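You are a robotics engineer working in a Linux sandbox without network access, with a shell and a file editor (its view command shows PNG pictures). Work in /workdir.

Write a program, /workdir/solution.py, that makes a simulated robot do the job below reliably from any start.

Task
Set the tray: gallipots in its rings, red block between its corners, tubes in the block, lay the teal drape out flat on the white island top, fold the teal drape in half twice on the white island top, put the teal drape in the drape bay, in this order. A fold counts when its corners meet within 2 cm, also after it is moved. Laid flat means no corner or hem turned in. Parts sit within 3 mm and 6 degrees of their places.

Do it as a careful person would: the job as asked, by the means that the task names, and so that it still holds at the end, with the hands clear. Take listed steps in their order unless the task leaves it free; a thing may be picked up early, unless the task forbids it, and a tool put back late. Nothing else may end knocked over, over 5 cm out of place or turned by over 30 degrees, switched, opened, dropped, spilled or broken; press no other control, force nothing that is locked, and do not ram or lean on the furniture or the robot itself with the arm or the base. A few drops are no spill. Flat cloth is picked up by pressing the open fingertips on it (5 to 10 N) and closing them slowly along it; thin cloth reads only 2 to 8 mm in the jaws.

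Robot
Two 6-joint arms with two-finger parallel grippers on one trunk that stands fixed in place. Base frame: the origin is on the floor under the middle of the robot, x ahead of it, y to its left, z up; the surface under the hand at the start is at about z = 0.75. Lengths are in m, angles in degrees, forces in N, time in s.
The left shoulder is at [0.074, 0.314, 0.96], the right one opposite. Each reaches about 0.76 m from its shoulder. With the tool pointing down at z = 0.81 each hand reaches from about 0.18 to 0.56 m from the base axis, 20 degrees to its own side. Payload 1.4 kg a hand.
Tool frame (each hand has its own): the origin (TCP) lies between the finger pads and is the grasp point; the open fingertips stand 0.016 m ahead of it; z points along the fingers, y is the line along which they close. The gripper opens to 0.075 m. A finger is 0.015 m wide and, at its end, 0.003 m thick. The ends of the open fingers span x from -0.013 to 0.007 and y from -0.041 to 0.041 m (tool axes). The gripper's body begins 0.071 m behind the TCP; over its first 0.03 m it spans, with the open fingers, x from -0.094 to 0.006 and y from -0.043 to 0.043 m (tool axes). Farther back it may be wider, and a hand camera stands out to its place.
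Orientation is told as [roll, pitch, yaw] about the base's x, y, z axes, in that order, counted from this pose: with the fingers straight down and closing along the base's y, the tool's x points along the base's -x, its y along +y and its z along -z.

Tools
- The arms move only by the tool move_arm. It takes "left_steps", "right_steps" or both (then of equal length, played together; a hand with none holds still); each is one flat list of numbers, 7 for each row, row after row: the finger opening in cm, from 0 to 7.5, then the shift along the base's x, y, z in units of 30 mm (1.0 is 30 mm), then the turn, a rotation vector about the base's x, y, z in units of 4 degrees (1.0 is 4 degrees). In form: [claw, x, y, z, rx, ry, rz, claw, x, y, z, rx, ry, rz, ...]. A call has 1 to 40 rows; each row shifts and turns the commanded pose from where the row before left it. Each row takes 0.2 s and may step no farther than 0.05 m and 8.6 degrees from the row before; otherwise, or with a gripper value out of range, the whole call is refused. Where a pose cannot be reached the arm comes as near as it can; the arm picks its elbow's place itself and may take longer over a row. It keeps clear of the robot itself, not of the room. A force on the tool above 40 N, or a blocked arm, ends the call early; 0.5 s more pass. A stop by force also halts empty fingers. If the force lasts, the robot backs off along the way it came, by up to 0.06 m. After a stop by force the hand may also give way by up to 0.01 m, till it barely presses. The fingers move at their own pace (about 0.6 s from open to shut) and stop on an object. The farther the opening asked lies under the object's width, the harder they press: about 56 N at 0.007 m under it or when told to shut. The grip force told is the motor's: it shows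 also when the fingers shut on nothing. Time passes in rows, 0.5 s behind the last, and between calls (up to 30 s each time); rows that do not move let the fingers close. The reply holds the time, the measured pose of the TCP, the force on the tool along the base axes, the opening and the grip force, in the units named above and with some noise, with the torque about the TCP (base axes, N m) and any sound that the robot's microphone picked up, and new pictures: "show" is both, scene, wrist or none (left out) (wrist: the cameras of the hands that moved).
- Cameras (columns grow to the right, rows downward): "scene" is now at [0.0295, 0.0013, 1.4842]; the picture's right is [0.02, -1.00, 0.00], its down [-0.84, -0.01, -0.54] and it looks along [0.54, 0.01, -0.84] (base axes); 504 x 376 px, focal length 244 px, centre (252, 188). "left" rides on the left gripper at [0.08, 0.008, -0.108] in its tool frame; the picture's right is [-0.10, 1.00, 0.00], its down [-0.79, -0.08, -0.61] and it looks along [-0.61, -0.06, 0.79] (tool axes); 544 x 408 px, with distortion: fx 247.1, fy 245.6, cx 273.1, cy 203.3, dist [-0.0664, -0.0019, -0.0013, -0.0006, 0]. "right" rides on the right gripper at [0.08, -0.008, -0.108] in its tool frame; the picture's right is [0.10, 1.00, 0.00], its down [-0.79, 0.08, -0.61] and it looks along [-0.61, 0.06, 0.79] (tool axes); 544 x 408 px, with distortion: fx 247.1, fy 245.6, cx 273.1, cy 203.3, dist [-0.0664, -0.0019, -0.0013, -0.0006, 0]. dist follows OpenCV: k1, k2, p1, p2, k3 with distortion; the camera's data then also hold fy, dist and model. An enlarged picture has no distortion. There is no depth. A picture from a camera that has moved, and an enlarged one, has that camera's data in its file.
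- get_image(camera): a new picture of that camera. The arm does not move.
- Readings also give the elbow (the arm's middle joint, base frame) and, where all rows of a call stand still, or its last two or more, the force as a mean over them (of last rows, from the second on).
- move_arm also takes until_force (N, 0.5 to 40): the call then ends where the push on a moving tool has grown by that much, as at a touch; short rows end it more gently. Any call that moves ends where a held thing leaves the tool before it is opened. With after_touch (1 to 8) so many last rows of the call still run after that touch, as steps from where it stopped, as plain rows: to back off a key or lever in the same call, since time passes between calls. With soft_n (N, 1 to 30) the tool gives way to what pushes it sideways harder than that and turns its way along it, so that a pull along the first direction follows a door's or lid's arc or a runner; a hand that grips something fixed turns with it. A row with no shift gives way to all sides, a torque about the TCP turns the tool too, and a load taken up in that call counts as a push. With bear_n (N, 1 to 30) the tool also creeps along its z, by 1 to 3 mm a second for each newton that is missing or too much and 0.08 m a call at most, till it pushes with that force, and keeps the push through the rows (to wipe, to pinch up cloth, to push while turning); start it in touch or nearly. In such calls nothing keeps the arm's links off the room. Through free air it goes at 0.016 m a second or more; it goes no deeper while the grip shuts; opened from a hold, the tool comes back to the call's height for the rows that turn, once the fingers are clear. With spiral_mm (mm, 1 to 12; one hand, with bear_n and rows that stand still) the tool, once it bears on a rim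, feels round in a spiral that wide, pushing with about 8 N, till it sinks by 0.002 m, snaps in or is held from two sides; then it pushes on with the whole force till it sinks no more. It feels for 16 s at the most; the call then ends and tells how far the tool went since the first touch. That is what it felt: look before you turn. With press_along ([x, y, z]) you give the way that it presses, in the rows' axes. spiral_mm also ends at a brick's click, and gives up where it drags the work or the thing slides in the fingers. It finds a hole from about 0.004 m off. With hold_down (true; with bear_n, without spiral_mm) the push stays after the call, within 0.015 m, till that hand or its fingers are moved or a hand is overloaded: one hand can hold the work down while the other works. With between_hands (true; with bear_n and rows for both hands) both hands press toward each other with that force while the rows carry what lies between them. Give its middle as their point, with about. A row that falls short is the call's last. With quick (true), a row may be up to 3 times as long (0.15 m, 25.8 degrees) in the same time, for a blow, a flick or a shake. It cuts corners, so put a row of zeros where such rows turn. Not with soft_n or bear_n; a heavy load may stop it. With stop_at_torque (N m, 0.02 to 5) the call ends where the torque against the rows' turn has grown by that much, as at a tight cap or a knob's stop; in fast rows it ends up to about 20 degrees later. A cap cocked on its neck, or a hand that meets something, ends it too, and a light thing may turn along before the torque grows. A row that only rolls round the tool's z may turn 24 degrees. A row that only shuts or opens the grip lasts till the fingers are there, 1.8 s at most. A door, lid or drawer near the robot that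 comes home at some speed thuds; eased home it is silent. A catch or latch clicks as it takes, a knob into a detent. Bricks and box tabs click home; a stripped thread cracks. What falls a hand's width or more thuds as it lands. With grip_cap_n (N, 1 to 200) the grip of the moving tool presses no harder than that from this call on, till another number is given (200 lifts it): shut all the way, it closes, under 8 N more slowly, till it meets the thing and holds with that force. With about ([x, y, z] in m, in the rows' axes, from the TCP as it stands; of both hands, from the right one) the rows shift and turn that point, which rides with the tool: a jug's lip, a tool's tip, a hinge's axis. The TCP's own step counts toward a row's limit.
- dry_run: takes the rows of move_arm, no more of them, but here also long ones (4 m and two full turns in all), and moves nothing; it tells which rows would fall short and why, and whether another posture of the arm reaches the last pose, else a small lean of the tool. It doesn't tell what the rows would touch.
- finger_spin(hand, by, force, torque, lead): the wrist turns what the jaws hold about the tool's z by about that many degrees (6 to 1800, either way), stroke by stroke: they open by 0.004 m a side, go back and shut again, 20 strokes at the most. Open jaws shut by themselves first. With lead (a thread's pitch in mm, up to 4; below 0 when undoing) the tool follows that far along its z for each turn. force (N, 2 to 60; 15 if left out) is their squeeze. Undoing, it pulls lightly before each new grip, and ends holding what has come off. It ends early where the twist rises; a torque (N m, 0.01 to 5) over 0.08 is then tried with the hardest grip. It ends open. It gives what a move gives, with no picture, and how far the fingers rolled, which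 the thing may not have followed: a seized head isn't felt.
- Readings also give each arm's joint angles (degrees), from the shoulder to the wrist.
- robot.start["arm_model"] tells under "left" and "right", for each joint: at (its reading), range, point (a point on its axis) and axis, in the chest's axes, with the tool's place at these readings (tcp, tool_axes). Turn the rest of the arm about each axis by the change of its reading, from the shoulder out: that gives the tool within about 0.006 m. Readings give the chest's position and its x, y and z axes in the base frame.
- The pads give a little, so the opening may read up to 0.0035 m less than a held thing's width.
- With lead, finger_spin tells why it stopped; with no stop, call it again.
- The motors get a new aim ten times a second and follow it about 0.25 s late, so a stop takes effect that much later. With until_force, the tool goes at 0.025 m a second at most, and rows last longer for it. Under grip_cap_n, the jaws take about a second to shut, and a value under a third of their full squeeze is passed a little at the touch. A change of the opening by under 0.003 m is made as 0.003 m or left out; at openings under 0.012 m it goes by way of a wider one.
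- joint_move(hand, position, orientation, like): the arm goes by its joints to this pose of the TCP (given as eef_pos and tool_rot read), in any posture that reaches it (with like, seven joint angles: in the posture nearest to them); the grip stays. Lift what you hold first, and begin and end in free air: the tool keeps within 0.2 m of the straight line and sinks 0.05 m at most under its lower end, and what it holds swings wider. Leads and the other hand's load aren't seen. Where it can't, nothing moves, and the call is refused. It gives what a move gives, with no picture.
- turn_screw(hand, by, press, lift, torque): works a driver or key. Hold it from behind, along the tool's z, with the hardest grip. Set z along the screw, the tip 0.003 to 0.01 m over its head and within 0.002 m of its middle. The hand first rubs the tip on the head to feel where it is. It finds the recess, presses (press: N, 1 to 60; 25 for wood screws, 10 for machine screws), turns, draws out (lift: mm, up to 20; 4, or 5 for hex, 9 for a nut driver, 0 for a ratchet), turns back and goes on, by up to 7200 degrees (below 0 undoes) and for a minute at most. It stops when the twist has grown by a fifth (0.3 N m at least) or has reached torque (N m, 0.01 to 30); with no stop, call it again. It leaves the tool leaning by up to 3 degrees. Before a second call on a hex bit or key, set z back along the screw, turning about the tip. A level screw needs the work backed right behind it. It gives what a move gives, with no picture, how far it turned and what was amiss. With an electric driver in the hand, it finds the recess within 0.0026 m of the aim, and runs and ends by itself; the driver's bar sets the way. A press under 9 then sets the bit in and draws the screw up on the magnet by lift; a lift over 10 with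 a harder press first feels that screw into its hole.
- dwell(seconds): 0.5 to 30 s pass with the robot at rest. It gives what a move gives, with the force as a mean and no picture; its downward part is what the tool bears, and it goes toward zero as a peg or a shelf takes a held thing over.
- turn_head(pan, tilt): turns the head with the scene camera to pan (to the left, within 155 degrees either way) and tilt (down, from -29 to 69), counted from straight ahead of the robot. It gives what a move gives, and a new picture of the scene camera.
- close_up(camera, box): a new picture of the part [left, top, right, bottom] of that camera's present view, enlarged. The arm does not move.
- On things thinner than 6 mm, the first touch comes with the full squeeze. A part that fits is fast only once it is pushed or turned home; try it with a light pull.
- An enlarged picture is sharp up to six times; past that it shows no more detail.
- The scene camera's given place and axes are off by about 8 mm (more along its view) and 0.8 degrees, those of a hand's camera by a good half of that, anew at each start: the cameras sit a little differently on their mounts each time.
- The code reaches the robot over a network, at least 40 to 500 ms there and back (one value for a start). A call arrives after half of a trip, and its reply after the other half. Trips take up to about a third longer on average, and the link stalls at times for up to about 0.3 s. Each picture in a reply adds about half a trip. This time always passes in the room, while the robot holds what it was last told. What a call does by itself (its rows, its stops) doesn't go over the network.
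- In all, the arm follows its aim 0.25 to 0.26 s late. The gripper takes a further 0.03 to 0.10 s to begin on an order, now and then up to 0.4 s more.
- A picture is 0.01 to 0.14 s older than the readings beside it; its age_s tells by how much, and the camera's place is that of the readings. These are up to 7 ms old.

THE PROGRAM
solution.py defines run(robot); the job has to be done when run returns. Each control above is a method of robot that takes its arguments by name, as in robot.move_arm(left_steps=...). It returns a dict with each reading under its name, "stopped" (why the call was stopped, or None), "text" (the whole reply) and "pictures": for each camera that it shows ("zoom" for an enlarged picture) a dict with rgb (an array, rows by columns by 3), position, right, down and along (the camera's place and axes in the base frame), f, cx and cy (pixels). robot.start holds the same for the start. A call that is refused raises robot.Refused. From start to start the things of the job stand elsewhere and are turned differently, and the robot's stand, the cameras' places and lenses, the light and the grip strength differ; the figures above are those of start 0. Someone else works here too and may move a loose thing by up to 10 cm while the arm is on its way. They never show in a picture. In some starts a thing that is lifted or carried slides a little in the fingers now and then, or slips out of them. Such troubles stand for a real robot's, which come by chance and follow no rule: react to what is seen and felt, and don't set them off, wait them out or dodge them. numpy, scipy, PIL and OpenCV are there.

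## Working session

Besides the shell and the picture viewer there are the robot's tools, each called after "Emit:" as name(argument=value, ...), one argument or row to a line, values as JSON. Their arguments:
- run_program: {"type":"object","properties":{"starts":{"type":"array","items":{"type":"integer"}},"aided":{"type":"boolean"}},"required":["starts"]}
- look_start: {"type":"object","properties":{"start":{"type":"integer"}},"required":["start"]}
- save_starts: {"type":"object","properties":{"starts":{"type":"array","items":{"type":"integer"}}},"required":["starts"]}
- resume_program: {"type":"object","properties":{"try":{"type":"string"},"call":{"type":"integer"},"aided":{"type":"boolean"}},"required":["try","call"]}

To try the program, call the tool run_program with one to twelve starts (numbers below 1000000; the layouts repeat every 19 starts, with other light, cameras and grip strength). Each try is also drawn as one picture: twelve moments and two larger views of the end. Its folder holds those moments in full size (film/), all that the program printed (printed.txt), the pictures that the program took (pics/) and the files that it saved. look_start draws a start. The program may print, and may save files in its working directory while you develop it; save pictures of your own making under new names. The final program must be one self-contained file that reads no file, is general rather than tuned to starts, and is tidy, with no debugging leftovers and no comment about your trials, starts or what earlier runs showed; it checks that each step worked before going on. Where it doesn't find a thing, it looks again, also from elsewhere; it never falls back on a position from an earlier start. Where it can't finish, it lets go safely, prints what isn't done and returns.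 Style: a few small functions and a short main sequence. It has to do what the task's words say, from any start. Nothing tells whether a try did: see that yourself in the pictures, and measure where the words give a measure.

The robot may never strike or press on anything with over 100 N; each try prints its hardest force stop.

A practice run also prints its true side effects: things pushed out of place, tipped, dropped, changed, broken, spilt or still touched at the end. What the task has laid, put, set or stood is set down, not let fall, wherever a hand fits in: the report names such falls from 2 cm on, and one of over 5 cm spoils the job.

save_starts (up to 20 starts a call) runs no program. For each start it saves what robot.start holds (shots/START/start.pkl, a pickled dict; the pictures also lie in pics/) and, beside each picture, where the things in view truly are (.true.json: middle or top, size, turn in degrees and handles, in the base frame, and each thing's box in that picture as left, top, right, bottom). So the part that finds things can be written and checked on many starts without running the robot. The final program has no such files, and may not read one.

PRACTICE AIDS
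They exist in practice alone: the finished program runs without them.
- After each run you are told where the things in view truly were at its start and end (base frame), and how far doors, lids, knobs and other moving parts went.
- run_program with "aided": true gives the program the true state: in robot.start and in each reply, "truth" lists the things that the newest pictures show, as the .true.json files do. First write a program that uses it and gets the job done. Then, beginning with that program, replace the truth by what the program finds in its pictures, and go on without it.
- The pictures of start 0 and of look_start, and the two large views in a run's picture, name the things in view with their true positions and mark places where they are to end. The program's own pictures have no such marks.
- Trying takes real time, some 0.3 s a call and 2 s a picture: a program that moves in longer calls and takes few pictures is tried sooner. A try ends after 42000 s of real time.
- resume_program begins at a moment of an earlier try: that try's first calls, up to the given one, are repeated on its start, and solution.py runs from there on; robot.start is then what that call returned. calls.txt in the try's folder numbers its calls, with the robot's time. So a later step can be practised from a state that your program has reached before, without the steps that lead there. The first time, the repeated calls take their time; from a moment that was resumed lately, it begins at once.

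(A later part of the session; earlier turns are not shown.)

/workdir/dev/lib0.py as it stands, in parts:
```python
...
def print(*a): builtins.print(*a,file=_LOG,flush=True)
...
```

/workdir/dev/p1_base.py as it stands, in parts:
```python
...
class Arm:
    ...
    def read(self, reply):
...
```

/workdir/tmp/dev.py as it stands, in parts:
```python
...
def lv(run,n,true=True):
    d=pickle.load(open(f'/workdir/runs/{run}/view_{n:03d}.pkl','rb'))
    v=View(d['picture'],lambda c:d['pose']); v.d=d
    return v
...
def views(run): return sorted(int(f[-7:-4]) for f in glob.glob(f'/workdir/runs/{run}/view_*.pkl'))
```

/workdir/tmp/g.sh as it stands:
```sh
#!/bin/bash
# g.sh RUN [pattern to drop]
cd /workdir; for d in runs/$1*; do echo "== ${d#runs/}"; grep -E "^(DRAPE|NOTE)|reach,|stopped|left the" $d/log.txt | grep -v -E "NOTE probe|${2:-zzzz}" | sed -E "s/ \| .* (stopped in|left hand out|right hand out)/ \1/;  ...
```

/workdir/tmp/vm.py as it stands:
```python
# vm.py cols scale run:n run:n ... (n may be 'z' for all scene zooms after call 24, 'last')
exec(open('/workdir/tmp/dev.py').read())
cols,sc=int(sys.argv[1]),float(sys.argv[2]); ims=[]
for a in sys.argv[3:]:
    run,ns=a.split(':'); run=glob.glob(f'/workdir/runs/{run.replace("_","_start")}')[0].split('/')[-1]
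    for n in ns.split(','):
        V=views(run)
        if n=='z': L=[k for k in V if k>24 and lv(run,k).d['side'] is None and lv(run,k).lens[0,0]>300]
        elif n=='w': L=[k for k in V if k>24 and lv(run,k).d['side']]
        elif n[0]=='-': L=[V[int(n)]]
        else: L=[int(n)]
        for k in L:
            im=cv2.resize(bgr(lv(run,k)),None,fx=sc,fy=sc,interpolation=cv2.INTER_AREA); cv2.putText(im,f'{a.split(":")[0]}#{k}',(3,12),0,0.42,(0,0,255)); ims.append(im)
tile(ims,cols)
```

Emit:
run_program(
  starts=[14,5,9,17,2,11],
  aided=true,
)

```text
start 14: the program ran to its end; ended at 173 s after 88 calls; force stops 0; side effects: none; picture: runs/038_start14/film.png
truly, at the start (base frame, m): steel gallipot middle [0.297, 0.261, 0.765], turned -72.0 degrees; steel gallipot middle [0.381, 0.255, 0.765], turned 105.0 degrees; red tube block middle [0.491, 0.275, 0.764], turned -83.0 degrees; flushing tube middle [0.564, 0.294, 0.794], turned -93.0 degrees; flushing tube middle [0.608, 0.292, 0.794], turned -93.0 degrees; teal drape middle [0.379, -0.332, 0.756], its own corners [[0.26, -0.202, 0.751], [0.279, -0.554, 0.751], [0.473, -0.445, 0.751], [0.458, -0.109, 0.751]], 47% lying open; white island top top [0.475, -0.265, 0.75], turned -90.0 degrees; drape bay top [0.486, 0.08, 0.754], turned -90.0 degrees; transfer tray middle [0.428, 0.08, 0.76], turned -90.0 degrees; island labels drawer middle [0.36, 0.015, 0.617], slid to 0.0 (shut 0.0, open 0.361); white tube stand middle [0.586, 0.293, 0.763], turned -93.0 degrees
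truly, at the end (base frame, m): steel gallipot middle [0.297, 0.261, 0.765], turned -72.0 degrees; steel gallipot middle [0.381, 0.255, 0.765], turned 105.0 degrees; red tube block middle [0.491, 0.275, 0.764], turned -83.0 degrees; flushing tube middle [0.564, 0.294, 0.794], turned -93.0 degrees; flushing tube middle [0.608, 0.292, 0.794], turned -93.0 degrees; teal drape middle [0.491, -0.236, 0.751], its own corners [[0.297, -0.051, 0.763], [0.274, -0.397, 0.751], [0.687, -0.418, 0.751], [0.698, -0.067, 0.751]], 100% lying open; white island top top [0.475, -0.265, 0.75], turned -90.0 degrees; drape bay top [0.486, 0.08, 0.754], turned -90.0 degrees; island fourth cable flap middle [0.808, -0.112, 0.742], turned to -0.0 degrees (shut 0.0, open 95.0); transfer tray middle [0.428, 0.08, 0.76], turned -90.0 degrees; island labels drawer middle [0.36, 0.015, 0.617], slid to 0.0 (shut 0.0, open 0.361); white tube stand middle [0.586, 0.293, 0.763], turned -93.0 degrees; instrument tray middle [1.04, 0.13, 0.821], turned 4.0 degrees
truly, parts that move: island labels drawer slides from 0 (shut) to 361 (open) mm: 0 at the start, 0 to 0 on the way, 0 at the end; island denuding drawer slides from 0 (shut) to 361 (open) mm: 0 at the start, 0 to 0 on the way, 0 at the end; island blocks drawer slides from 0 (shut) to 361 (open) mm: 0 at the start, 0 to 0 on the way, 0 at the end; island fourth cable flap turns from 0 (shut) to 95 (open) degrees: -0 at the start, -0 to -0 on the way, -0 at the end

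start 5: the program ran to its end; ended at 264 s after 148 calls; force stops 0; side effects: none; picture: runs/038_start5/film.png
truly, at the start (base frame, m): steel gallipot middle [0.297, 0.436, 0.765], turned -108.0 degrees; steel gallipot middle [0.391, 0.409, 0.765], turned -100.0 degrees; red tube block middle [0.505, 0.425, 0.764], turned -90.0 degrees; flushing tube middle [0.578, 0.427, 0.794], turned -68.0 degrees; flushing tube middle [0.619, 0.443, 0.794], turned -68.0 degrees; teal drape middle [0.461, -0.187, 0.756], its own corners [[0.399, -0.021, 0.751], [0.286, -0.355, 0.751], [0.508, -0.327, 0.751], [0.617, -0.009, 0.751]], 48% lying open; white island top top [0.525, -0.115, 0.75], turned -90.0 degrees; drape bay top [0.536, 0.23, 0.754], turned -90.0 degrees; transfer tray middle [0.478, 0.23, 0.76], turned -90.0 degrees; island labels drawer middle [0.41, 0.165, 0.617], slid to 0.0 (shut 0.0, open 0.361)
truly, at the end (base frame, m): steel gallipot middle [0.297, 0.436, 0.765], turned -108.0 degrees; steel gallipot middle [0.391, 0.409, 0.765], turned -100.0 degrees; red tube block middle [0.505, 0.425, 0.764], turned -90.0 degrees; flushing tube middle [0.578, 0.427, 0.794], turned -68.0 degrees; flushing tube middle [0.619, 0.443, 0.794], turned -68.0 degrees; teal drape middle [0.462, -0.2, 0.753], its own corners [[0.243, -0.263, 0.751], [0.24, -0.239, 0.747], [0.653, -0.3, 0.751], [0.65, -0.313, 0.764]], 52% lying open; white island top top [0.525, -0.115, 0.75], turned -90.0 degrees; drape bay top [0.536, 0.23, 0.754], turned -90.0 degrees; island denuding drawer middle [0.41, -0.445, 0.617], slid to 0.0 (shut 0.0, open 0.361)
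truly, parts that move: island labels drawer slides from 0 (shut) to 361 (open) mm: 0 at the start, 0 to 0 on the way, 0 at the end; island denuding drawer slides from 0 (shut) to 361 (open) mm: 0 at the start, 0 to 0 on the way, 0 at the end; yellow carry incubator lid turns from 0 (shut) to 95 (open) degrees: -0 at the start, -0 to -0 on the way, -0 at the end; island tissue drawer slides from 0 (shut) to 361 (open) mm: 0 at the start, 0 to 0 on the way, 0 at the end; island blocks drawer slides from 0 (shut) to 361 (open) mm: 0 at the start, 0 to 0 on the way, 0 at the end; yellow carry incubator power switch turns from -11 (shut) to 11 (open) degrees: -11 at the start, -11 to -11 on the way, -11 at the end; island fourth cable flap turns from 0 (shut) to 95 (open) degrees: -0 at the start, -0 to -0 on the way, -0 at the end; island third cable flap turns from 0 (shut) to 95 (open) degrees: -0 at the start, -0 to -0 on the way, -0 at the end

start 9: the program ran to its end; ended at 150 s after 77 calls; force stops 0; side effects: none; picture: runs/038_start9/film.png
truly, at the start (base frame, m): steel gallipot middle [0.295, 0.306, 0.765], turned -78.0 degrees; steel gallipot middle [0.361, 0.283, 0.765], turned -91.0 degrees; red tube block middle [0.435, 0.279, 0.764], turned -99.0 degrees; flushing tube middle [0.529, 0.255, 0.794], turned -75.0 degrees; flushing tube middle [0.571, 0.266, 0.794], turned -75.0 degrees; teal drape middle [0.462, -0.344, 0.756], its own corners [[0.314, -0.248, 0.751], [0.423, -0.584, 0.751], [0.583, -0.43, 0.751], [0.482, -0.108, 0.751]], 48% lying open; white island top top [0.475, -0.265, 0.75], turned -90.0 degrees; drape bay top [0.486, 0.08, 0.754], turned -90.0 degrees; transfer tray middle [0.428, 0.08, 0.76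], turned -90.0 degrees; island labels drawer middle [0.36, 0.015, 0.617], slid to 0.0 (shut 0.0, open 0.361); white tube stand middle [0.55, 0.261, 0.763], turned -75.0 degrees
truly, at the end (base frame, m): steel gallipot middle [0.295, 0.306, 0.765], turned -78.0 degrees; steel gallipot middle [0.361, 0.283, 0.765], turned -91.0 degrees; red tube block middle [0.435, 0.279, 0.764], turned -99.0 degrees; flushing tube middle [0.529, 0.255, 0.794], turned -75.0 degrees; flushing tube middle [0.571, 0.266, 0.794], turned -75.0 degrees; teal drape middle [0.49, -0.231, 0.751], its own corners [[0.272, -0.061, 0.751], [0.305, -0.395, 0.751], [0.701, -0.399, 0.751], [0.685, -0.045, 0.751]], 100% lying open; white island top top [0.475, -0.265, 0.75], turned -90.0 degrees; drape bay top [0.486, 0.08, 0.754], turned -90.0 degrees; island fourth cable flap middle [0.808, -0.112, 0.742], turned to -0.0 degrees (shut 0.0, open 95.0); transfer tray middle [0.428, 0.08, 0.76], turned -90.0 degrees; white tube stand middle [0.55, 0.261, 0.763], turned -75.0 degrees; island labels drawer middle [0.36, 0.015, 0.617], slid to 0.0 (shut 0.0, open 0.361); instrument tray middle [1.04, 0.13, 0.821], turned 4.0 degrees
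truly, parts that move: island labels drawer slides from 0 (shut) to 361 (open) mm: 0 at the start, 0 to 0 on the way, 0 at the end; island denuding drawer slides from 0 (shut) to 361 (open) mm: 0 at the start, 0 to 0 on the way, 0 at the end; island tissue drawer slides from 0 (shut) to 361 (open) mm: 0 at the start, 0 to 0 on the way, 0 at the end; island blocks drawer slides from 0 (shut) to 361 (open) mm: 0 at the start, 0 to 0 on the way, 0 at the end; island third cable flap turns from 0 (shut) to 95 (open) degrees: -0 at the start, -0 to -0 on the way, -0 at the end; island fourth cable flap turns from 0 (shut) to 95 (open) degrees: -0 at the start, -0 to -0 on the way, -0 at the end

start 17: the program ran to its end; ended at 64 s after 33 calls; force stops 0; side effects: et drape is still touched; picture: runs/038_start17/film.png
truly, at the start (base frame, m): steel gallipot middle [0.27, 0.384, 0.765], turned -102.0 degrees; steel gallipot middle [0.338, 0.396, 0.765], turned 77.0 degrees; red tube block middle [0.433, 0.363, 0.764], turned -89.0 degrees; flushing tube middle [0.504, 0.361, 0.794], turned -74.0 degrees; flushing tube middle [0.546, 0.373, 0.794], turned -74.0 degrees; teal drape middle [0.376, -0.252, 0.756], its own corners [[0.3, -0.092, 0.751], [0.216, -0.435, 0.751], [0.434, -0.387, 0.751], [0.516, -0.061, 0.751]], 48% lying open; white island top top [0.475, -0.165, 0.75], turned -90.0 degrees; drape bay top [0.486, 0.18, 0.754], turned -90.0 degrees; transfer tray middle [0.428, 0.18, 0.76], turned -90.0 degrees; white tube stand middle [0.525, 0.367, 0.763], turned -74.0 degrees; island labels drawer middle [0.36, 0.115, 0.617], slid to 0.0 (shut 0.0, open 0.361)
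truly, at the end (base frame, m): steel gallipot middle [0.27, 0.384, 0.765], turned -102.0 degrees; steel gallipot middle [0.338, 0.396, 0.765], turned 77.0 degrees; red tube block middle [0.433, 0.363, 0.764], turned -89.0 degrees; flushing tube middle [0.504, 0.361, 0.794], turned -74.0 degrees; flushing tube middle [0.546, 0.373, 0.794], turned -74.0 degrees; teal drape middle [0.376, -0.249, 0.756], its own corners [[0.32, -0.098, 0.769], [0.213, -0.425, 0.751], [0.434, -0.386, 0.751], [0.516, -0.061, 0.751]], 46% lying open; white island top top [0.475, -0.165, 0.75], turned -90.0 degrees; drape bay top [0.486, 0.18, 0.754], turned -90.0 degrees; island denuding drawer middle [0.36, -0.495, 0.617], slid to 0.0 (shut 0.0, open 0.361); island labels drawer middle [0.36, 0.115, 0.617], slid to 0.0 (shut 0.0, open 0.361); transfer tray middle [0.428, 0.18, 0.76], turned -90.0 degrees; island blocks drawer middle [0.352, -0.495, 0.428], slid to 0.0 (shut 0.0, open 0.361)
truly, parts that move: island labels drawer slides from 0 (shut) to 361 (open) mm: 0 at the start, 0 to 0 on the way, 0 at the end; island denuding drawer slides from 0 (shut) to 361 (open) mm: 0 at the start, 0 to 0 on the way, 0 at the end; yellow carry incubator lid turns from 0 (shut) to 95 (open) degrees: -0 at the start, -0 to -0 on the way, -0 at the end; island tissue drawer slides from 0 (shut) to 361 (open) mm: 0 at the start, 0 to 0 on the way, 0 at the end; island blocks drawer slides from 0 (shut) to 361 (open) mm: 0 at the start, 0 to 0 on the way, 0 at the end

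start 2: the program ran to its end; ended at 143 s after 77 calls; force stops 0; side effects: none; picture: runs/038_start2/film.png
truly, at the start (base frame, m): steel gallipot middle [0.286, 0.352, 0.765], turned -104.0 degrees; steel gallipot middle [0.37, 0.327, 0.765], turned -84.0 degrees; red tube block middle [0.484, 0.326, 0.764], turned -111.0 degrees; flushing tube middle [0.573, 0.314, 0.794], turned -62.0 degrees; flushing tube middle [0.612, 0.335, 0.794], turned -62.0 degrees; teal drape middle [0.353, -0.274, 0.756], its own corners [[0.236, -0.142, 0.751], [0.249, -0.494, 0.751], [0.446, -0.39, 0.751], [0.435, -0.053, 0.751]], 48% lying open; white island top top [0.475, -0.215, 0.75], turned -90.0 degrees; drape bay top [0.486, 0.13, 0.754], turned -90.0 degrees; transfer tray middle [0.428, 0.13, 0.76], turned -90.0 degrees; island labels drawer middle [0.36, 0.065, 0.617], slid to 0.0 (shut 0.0, open 0.361); white tube stand middle [0.593, 0.324, 0.763], turned -62.0 degrees
truly, at the end (base frame, m): steel gallipot middle [0.286, 0.352, 0.765], turned -104.0 degrees; steel gallipot middle [0.37, 0.327, 0.765], turned -84.0 degrees; red tube block middle [0.484, 0.326, 0.764], turned -111.0 degrees; flushing tube middle [0.573, 0.314, 0.794], turned -62.0 degrees; flushing tube middle [0.612, 0.335, 0.794], turned -62.0 degrees; teal drape middle [0.479, -0.252, 0.751], its own corners [[0.26, -0.083, 0.751], [0.279, -0.428, 0.751], [0.691, -0.419, 0.751], [0.674, -0.062, 0.751]], 100% lying open; white island top top [0.475, -0.215, 0.75], turned -90.0 degrees; drape bay top [0.486, 0.13, 0.754], turned -90.0 degrees; island fourth cable flap middle [0.808, -0.062, 0.742], turned to -0.0 degrees (shut 0.0, open 95.0); transfer tray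 middle [0.428, 0.13, 0.76], turned -90.0 degrees; island labels drawer middle [0.36, 0.065, 0.617], slid to 0.0 (shut 0.0, open 0.361); white tube stand middle [0.593, 0.324, 0.763], turned -62.0 degrees
truly, parts that move: island labels drawer slides from 0 (shut) to 361 (open) mm: 0 at the start, 0 to 0 on the way, 0 at the end; island denuding drawer slides from 0 (shut) to 361 (open) mm: 0 at the start, 0 to 0 on the way, 0 at the end; yellow carry incubator lid turns from 0 (shut) to 95 (open) degrees: -0 at the start, -0 to -0 on the way, -0 at the end; island tissue drawer slides from 0 (shut) to 361 (open) mm: 0 at the start, 0 to 0 on the way, 0 at the end; island blocks drawer slides from 0 (shut) to 361 (open) mm: 0 at the start, 0 to 0 on the way, 0 at the end; island fourth cable flap turns from 0 (shut) to 95 (open) degrees: -0 at the start, -0 to -0 on the way, -0 at the end; island third cable flap turns from 0 (shut) to 95 (open) degrees: -0 at the start, -0 to -0 on the way, -0 at the end

start 11: the program ran to its end; ended at 209 s after 112 calls; force stops 0; side effects: none; picture: runs/038_start11/film.png
truly, at the start (base frame, m): steel gallipot middle [0.26, 0.421, 0.765], turned 161.0 degrees; steel gallipot middle [0.35, 0.411, 0.765], turned -94.0 degrees; red tube block middle [0.465, 0.419, 0.764], turned 109.0 degrees; flushing tube middle [0.581, 0.422, 0.794], turned -111.0 degrees; flushing tube middle [0.623, 0.407, 0.794], turned -111.0 degrees; teal drape middle [0.469, -0.171, 0.756], its own corners [[0.376, -0.021, 0.751], [0.332, -0.371, 0.751], [0.543, -0.3, 0.751], [0.587, 0.035, 0.751]], 47% lying open; white island top top [0.475, -0.115, 0.75], turned -90.0 degrees; drape bay top [0.486, 0.23,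 0.754], turned -90.0 degrees; transfer tray middle [0.428, 0.23, 0.76], turned -90.0 degrees; white tube stand middle [0.602, 0.414, 0.763], turned -111.0 degrees; island labels drawer middle [0.36, 0.165, 0.617], slid to 0.0 (shut 0.0, open 0.361)
truly, at the end (base frame, m): steel gallipot middle [0.26, 0.421, 0.765], turned 161.0 degrees; steel gallipot middle [0.35, 0.411, 0.765], turned -94.0 degrees; red tube block middle [0.465, 0.419, 0.764], turned 109.0 degrees; flushing tube middle [0.581, 0.422, 0.794], turned -111.0 degrees; flushing tube middle [0.623, 0.407, 0.794], turned -111.0 degrees; teal drape middle [0.501, -0.202, 0.756], its own corners [[0.324, -0.314, 0.768], [0.31, -0.283, 0.751], [0.701, -0.225, 0.753], [0.704, -0.259, 0.767]], 45% lying open; white island top top [0.475, -0.115, 0.75], turned -90.0 degrees; drape bay top [0.486, 0.23, 0.754], turned -90.0 degrees; island denuding drawer middle [0.36, -0.445, 0.617], slid to 0.0 (shut 0.0, open 0.361); transfer tray middle [0.428, 0.23, 0.76], turned -90.0 degrees
truly, parts that move: island labels drawer slides from 0 (shut) to 361 (open) mm: 0 at the start, 0 to 0 on the way, 0 at the end; island denuding drawer slides from 0 (shut) to 361 (open) mm: 0 at the start, 0 to 0 on the way, 0 at the end; yellow carry incubator lid turns from 0 (shut) to 95 (open) degrees: -0 at the start, -0 to -0 on the way, -0 at the end; yellow carry incubator latch turns from 0 (shut) to 90 (open) degrees: 0 at the start, 0 to 0 on the way, 0 at the end; island tissue drawer slides from 0 (shut) to 361 (open) mm: 0 at the start, 0 to 0 on the way, 0 at the end; island fourth cable flap turns from 0 (shut) to 95 (open) degrees: -0 at the start, -0 to -0 on the way, -0 at the end; island blocks drawer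 slides from 0 (shut) to 361 (open) mm: 0 at the start, 0 to 0 on the way, 0 at the end; island third cable flap turns from 0 (shut) to 95 (open) degrees: -0 at the start, -0 to -0 on the way, -0 at the end
```

```bash
cd /workdir; tmp/g.sh 038 "press" | uniq | cut -c1-150;  python3 tmp/vm.py 6 0.6 038_14:z 038_9:z 038_2:z 038_5:z 038_11:z
```

```text
== 038_start11
{'bite': .026 'slack': .015 'roll': -12 'reach': .025 
scoop left .0017 taken .0253 reach .0211
scoop right .0016 taken .0239 reach .0238
DRAPE 262 -70 752 269 -402 758 650 -371 751 667 -115 752 .779 .8 
laid flat False sides .3358 .3711 .3021 .4088 AB DC AD BC AC BD 332 256 407 382 491 490 
slide .5995 -.3701 .7651 .0425 -.0011 0. .0472 -.0024 .0003 
DRAPE 282 -91 751 312 -428 758 695 -372 751 693 -114 752 .774 .83 
flat flat False sides .3417 .3782 .3032 .4116 AB DC AD BC AC BD 338 258 411 387 499 493 
scoop right .0022 taken .0267 reach .0191
scoop left .0018 taken .0223 reach .0224
DRAPE 325 -14 918 326 -260 760 709 -210 752 683 -55 907 .918 .63 
free left .3398 -.2768 .044 -.0004 
free right .7089 -.2575 .0222 .0503 
free left .3428 -.2747 .003 .0021 
free right None
closer .0 tips .3659 -.253 .7607 .6913 -.2294 .762 52.0 62.0 
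DRAPE 354 -238 771 329 -269 755 712 -215 752 703 -229 773 .78 .43 
DRAPE 342 -261 794 328 -272 751 711 -228 753 712 -262 767 .794 .43 
fold1 flat False sides .1513 .3845 .14 .4281 AB DC AD BC AC BD 46 36 370 385 372 384 
DRAPE 342 -261 794 328 -272 751 711 -228 753 712 -262 767 .794 .43 
slide .357 -.2377 .7672 -.014 -.011 0. -.018 -.0124 0. 
FAILED a place is out of the right arm's reach 'run' 'true_nudges' 'inspect' 'easiest' 
DRAPE 324 -314 768 310 -283 751 701 -225 753 704 -259 767 .775 .45 
== 038_start14
{'bite': .026 'slack': .006 'roll': -12 'reach': .016 
scoop left .0022 taken .0254 reach .0203
scoop right .0019 taken .025 reach .0214
DRAPE 266 -70 761 244 -415 751 654 -436 751 667 -80 751 .762 .98 
laid flat True sides .3452 .4086 .351 .3971 AB DC AD BC AC BD 345 356 401 410 533 539 
slide .6048 -.116 .7651 .016 -.0002 0. .0195 .0004 .0005 
DRAPE 280 -57 763 252 -404 751 659 -439 751 687 -84 751 .763 1.0 
flat flat True sides .3408 .4068 .3541 .4045 AB DC AD BC AC BD 348 356 408 408 538 540 
scoop right .0 taken .0232 reach .01
FAILED the drape's hem was not where it had been seen 'run' 'fold_across' 'fold' 'scoop' 'look_at_hem' 
DRAPE 297 -51 763 274 -397 751 687 -418 751 698 -67 751 .763 1.0 
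== 038_start17
{'bite': .026 'slack': .015 'roll': -12 'reach': .016 
scoop left .0019 taken .0235 reach .022
FAILED the drape is out of the right arm's reach 'run' 'spread' 'scoop' 'ease' 
DRAPE 320 -98 769 213 -425 751 434 -386 751 516 -61 751 .775 .46 
== 038_start2
{'bite': .026 'slack': .006 'roll': -12 'reach': .025 
scoop left .0025 taken .0251 reach .0207
scoop right .0018 taken .0258 reach .0217
DRAPE 233 -75 752 260 -395 771 628 -419 751 630 -63 751 .782 .9 
laid flat False sides .331 .3628 .355 .3914 AB DC AD BC AC BD 321 356 397 369 523 497 
slide .5878 -.108 .7651 .0189 .0009 0. .0247 .0023 .0003 
slide .5869 -.3663 .7651 .0492 -.0012 0. .0543 -.0042 .0003 
DRAPE 260 -83 751 279 -428 751 691 -419 751 674 -62 751 .76 1.0 
flat flat True sides .3455 .4102 .3563 .4157 AB DC AD BC AC BD 345 357 414 412 546 538 
FAILED the drape's hem was not where it had been seen 'run' 'fold_across' 'fold' 'scoop' 'look_at_hem' 
DRAPE 260 -83 751 279 -428 751 691 -419 751 674 -62 751 .76 1.0 
== 038_start5
{'bite': .026 'slack': .015 'roll': -12 'reach': .016 
scoop left .0027 taken .0246 reach .0214
scoop right .0021 taken .0255 reach .0192
DRAPE 265 -80 762 239 -425 732 638 -469 751 673 -114 751 .763 1.0 
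laid flat True sides .3404 .4039 .3546 .4057 AB DC AD BC AC BD 347 356 409 401 539 534 
DRAPE 265 -80 762 239 -425 732 638 -469 751 673 -114 751 .763 1.0 
flat flat True sides .3404 .4039 .3546 .4057 AB DC AD BC AC BD 347 356 409 401 539 534 
scoop right .0021 taken .0228 reach .015
scoop left .0021 taken .0245 reach .016
DRAPE 290 -14 909 246 -261 751 655 -312 751 665 -63 895 .912 .78 
free left .2587 -.2664 -.0141 .0058 
free right .658 -.3259 .0024 -.0051 
free left .2584 -.2664 -.0003 0. 
free right .6533 -.3251 -.0046 .0008 
closer .0069 tips .2855 -.2477 .769 .6322 -.3001 .7635 58.0 77.0 
DRAPE 259 -238 773 248 -262 751 655 -318 751 649 -295 771 .781 .48 
DRAPE 251 -282 761 244 -264 750 656 -318 751 651 -326 767 .77 .51 
fold1 flat False sides .1577 .4164 .1704 .4341 AB DC AD BC AC BD 22 18 402 415 406 412 
DRAPE 251 -282 761 244 -264 750 656 -318 751 651 -326 767 .77 .51 
slide .2721 -.2656 .7672 -.007 .018 0. -.0102 .0215 .0003 
slide .6252 -.3038 .7651 .005 .008 0. .0086 .0146 .0004 
DRAPE 244 -264 751 241 -249 748 654 -312 751 650 -324 764 .768 .52 
slide .2633 -.2481 .7672 -.003 .015 0. -.0061 .0173 -.0002 
slide .6272 -.3036 .7651 .004 .012 0. .0061 .0219 .0004 
DRAPE 243 -263 751 240 -239 747 653 -300 751 650 -313 764 .768 .52 
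nudged flat False sides .1851 .4117 .1737 .4264 AB DC AD BC AC BD 24 18 410 417 411 416 
FAILED the drape's hem was not where it had been seen 'run' 'fold_lengthwise' 'fold' 'scoop' 'look_at_hem' 
DRAPE 243 -263 751 240 -239 747 653 -300 751 650 -313 764 .768 .52 
== 038_start9
{'bite': .026 'slack': .006 'roll': -12 'reach': .016 
scoop left .0021 taken .0275 reach .0238
scoop right .0019 taken .026 reach .022
DRAPE 248 -81 761 251 -409 751 647 -401 751 599 -51 751 .782 .94 
laid flat False sides .3361 .3963 .3513 .3508 AB DC AD BC AC BD 328 353 352 396 511 499 
slide .5578 -.1043 .7644 .0658 .0055 0. .0715 .0026 -.0002 
slide .5892 -.361 .7657 .0156 .001 0. .0232 -.0005 .0003 
DRAPE 272 -61 751 305 -395 751 701 -399 751 685 -45 751 .757 1.0 
flat flat True sides .3526 .3977 .3536 .4123 AB DC AD BC AC BD 335 354 413 396 546 516 
FAILED the drape's hem was not where it had been seen 'run' 'fold_across' 'fold' 'scoop' 'look_at_hem' 
DRAPE 272 -61 751 305 -395 751 701 -399 751 685 -45 751 .757 1.0 
```

View /workdir/tmp/m.png

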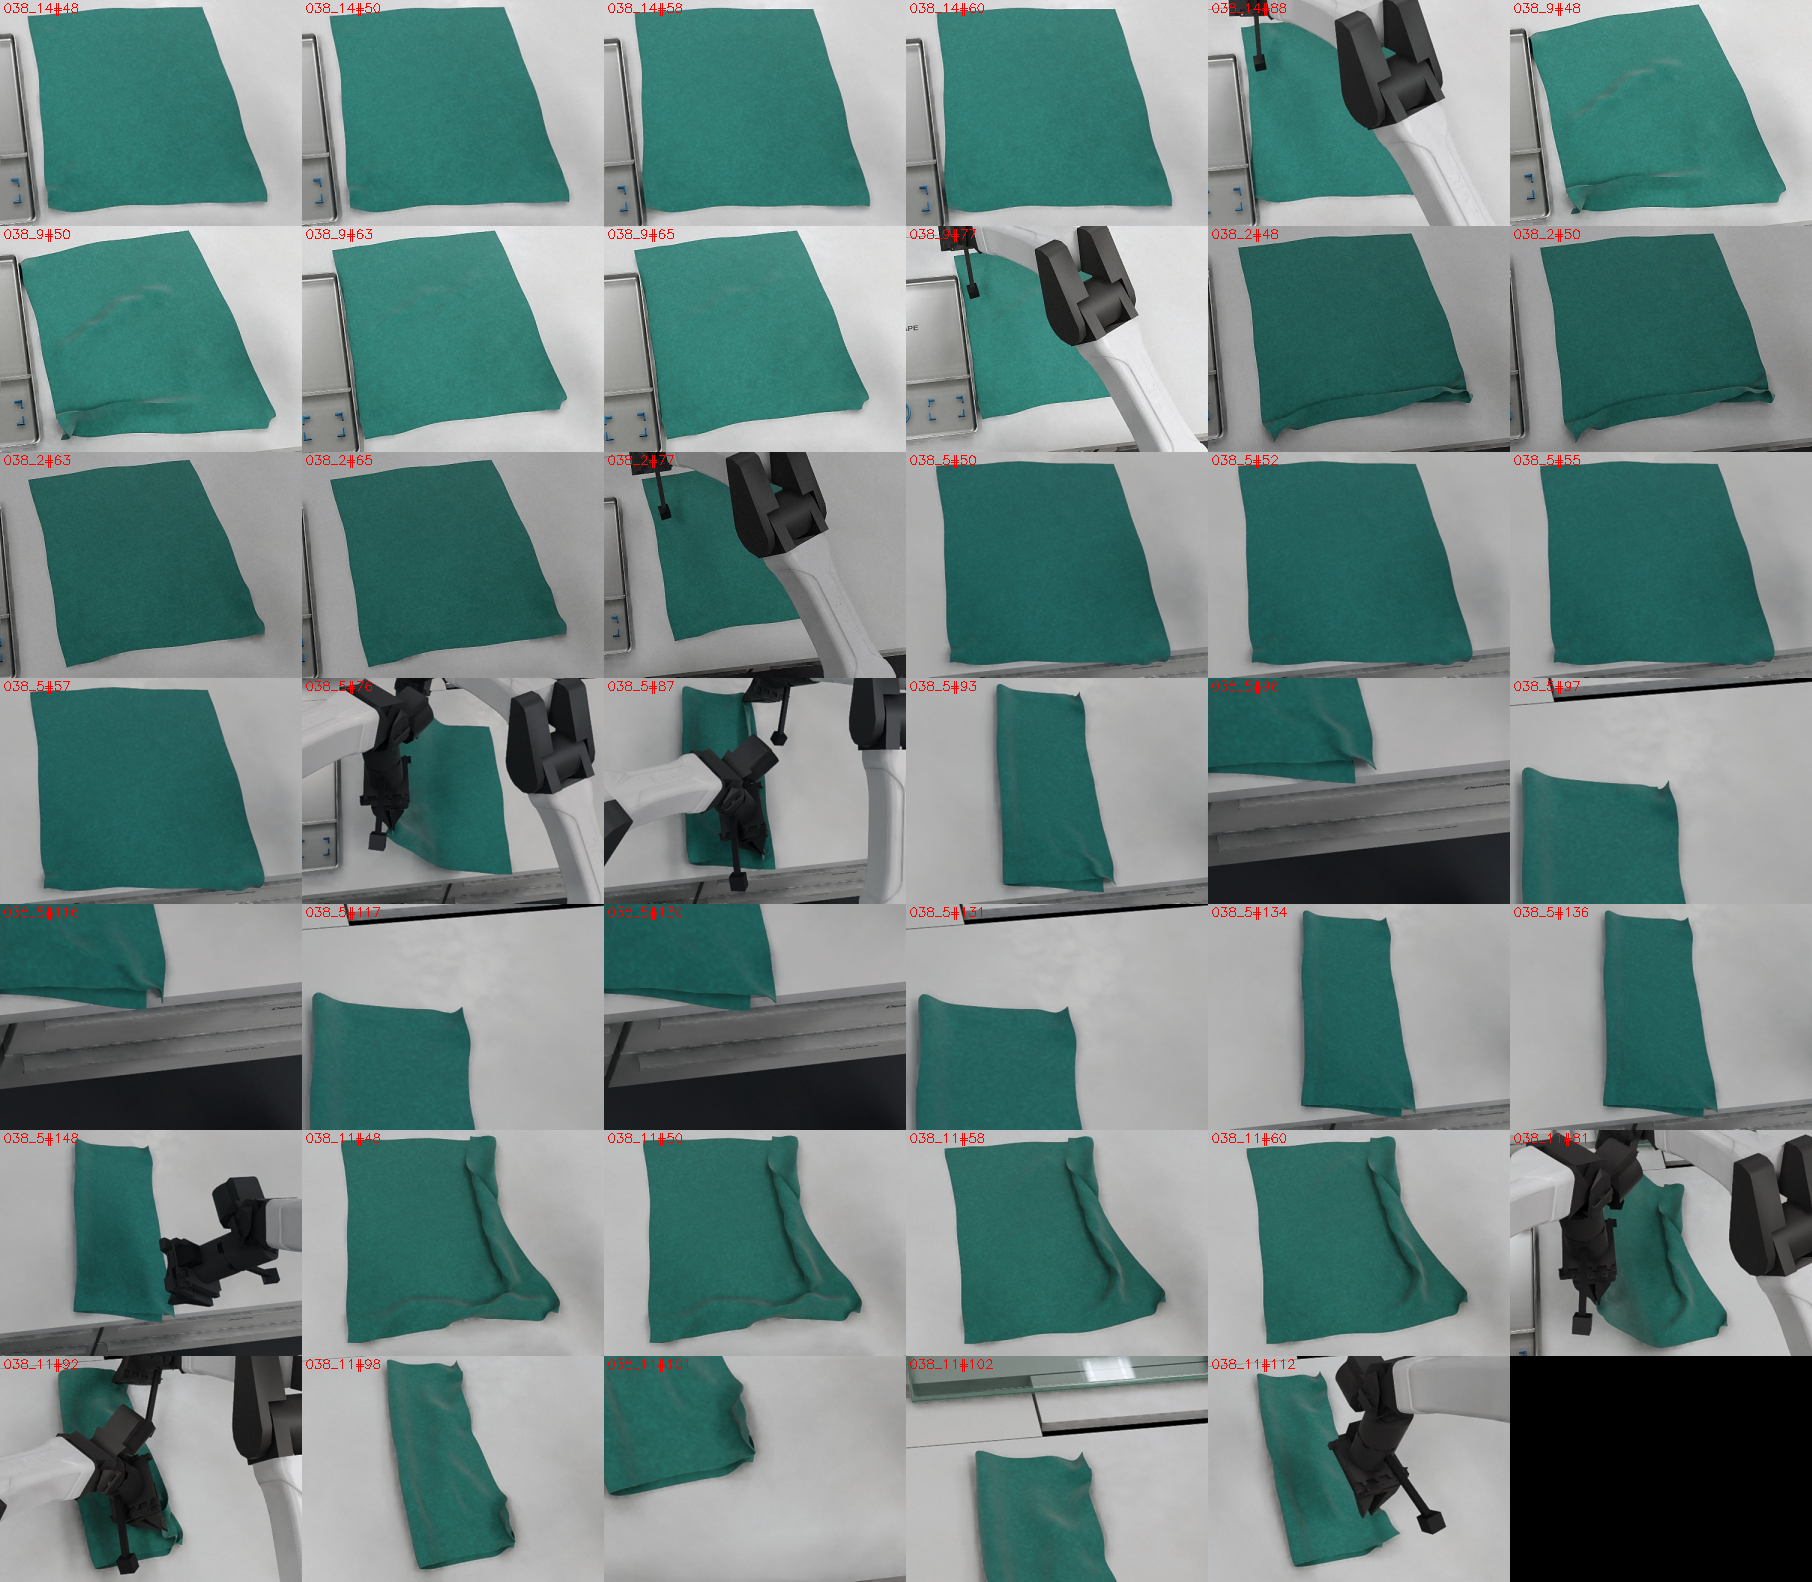

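```bash
cd /workdir; python3 - <<'E'
exec(open('/workdir/tmp/dev.py').read())
for r in ('038_start5','038_start2','038_start9','038_start14'):
    print(r,[(k,lv(r,k).d['side'][0],int(lv(r,k).lens[0,0])) for k in views(r) if k>50 and lv(r,k).d['side']])
E
grep -h "press right" runs/038_start{14,5,11}/log.txt; python3 tmp/vm.py 4 0.85 038_2:67,69 038_9:67 038_14:62,70 038_5:59,99,100,107,108,138,140
```

```text
038_start5 [(59, 'r', 247), (68, 'l', 247), (78, 'l', 247), (79, 'r', 247), (81, 'l', 247), (82, 'r', 247), (99, 'r', 247), (100, 'r', 676), (107, 'r', 247), (108, 'r', 720), (138, 'r', 247), (140, 'r', 247), (142, 'r', 247), (144, 'r', 247), (146, 'r', 247)]
038_start2 [(67, 'r', 247), (69, 'r', 247), (71, 'r', 247), (73, 'r', 247), (75, 'r', 247)]
038_start9 [(67, 'r', 247), (69, 'r', 247), (71, 'r', 247), (73, 'r', 247), (75, 'r', 247)]
038_start14 [(62, 'r', 247), (64, 'r', 247), (66, 'r', 247), (68, 'r', 247), (70, 'r', 247), (78, 'r', 247), (80, 'r', 247), (82, 'r', 247), (84, 'r', 247), (86, 'r', 247)]
NOTE press right 0.002 lean 0 off -0.002 J3 117
NOTE press right -0.0028 lean 40 off -0.0028 J3 35
NOTE press right 0.0027 lean 0 off -0.0043 J3 145
NOTE press right 0.0007 lean 0 off -0.0015 J3 145
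NOTE press right -0.0065 lean 40 off -0.0024 J3 53
NOTE press right 0.001 lean 35 off -0.0032 J3 46
NOTE press right 0.0025 lean 0 off -0.0031 J3 130
NOTE press right -0.0021 lean 40 off 0.0007 J3 46
```

```bash
cd /workdir && wc -l dev/*.py && ls runs | tail -12
```

```text
   153 dev/c0.py
    59 dev/c1.py
    62 dev/c2.py
    30 dev/c3.py
    20 dev/c4.py
    60 dev/c5.py
    43 dev/c6.py
    57 dev/c7.py
    46 dev/d0.py
    66 dev/dbg.py
    29 dev/e1.py
    18 dev/e10.py
    46 dev/e11.py
    24 dev/e12.py
     4 dev/e13.py
     9 dev/e14.py
    20 dev/e15.py
    13 dev/e16.py
    27 dev/e2.py
    25 dev/e3.py
    23 dev/e4.py
    25 dev/e5.py
    17 dev/e6.py
    17 dev/e7.py
     4 dev/e8.py
    22 dev/e9.py
    72 dev/lib0.py
   441 dev/p1_base.py
   249 dev/p2_calib.py
    84 dev/p4_drape_sight.py
   263 dev/p5_drape.py
  2028 total
037_start11
037_start14
037_start17
037_start2
037_start5
037_start9
038_start11
038_start14
038_start17
038_start2
038_start5
038_start9
```

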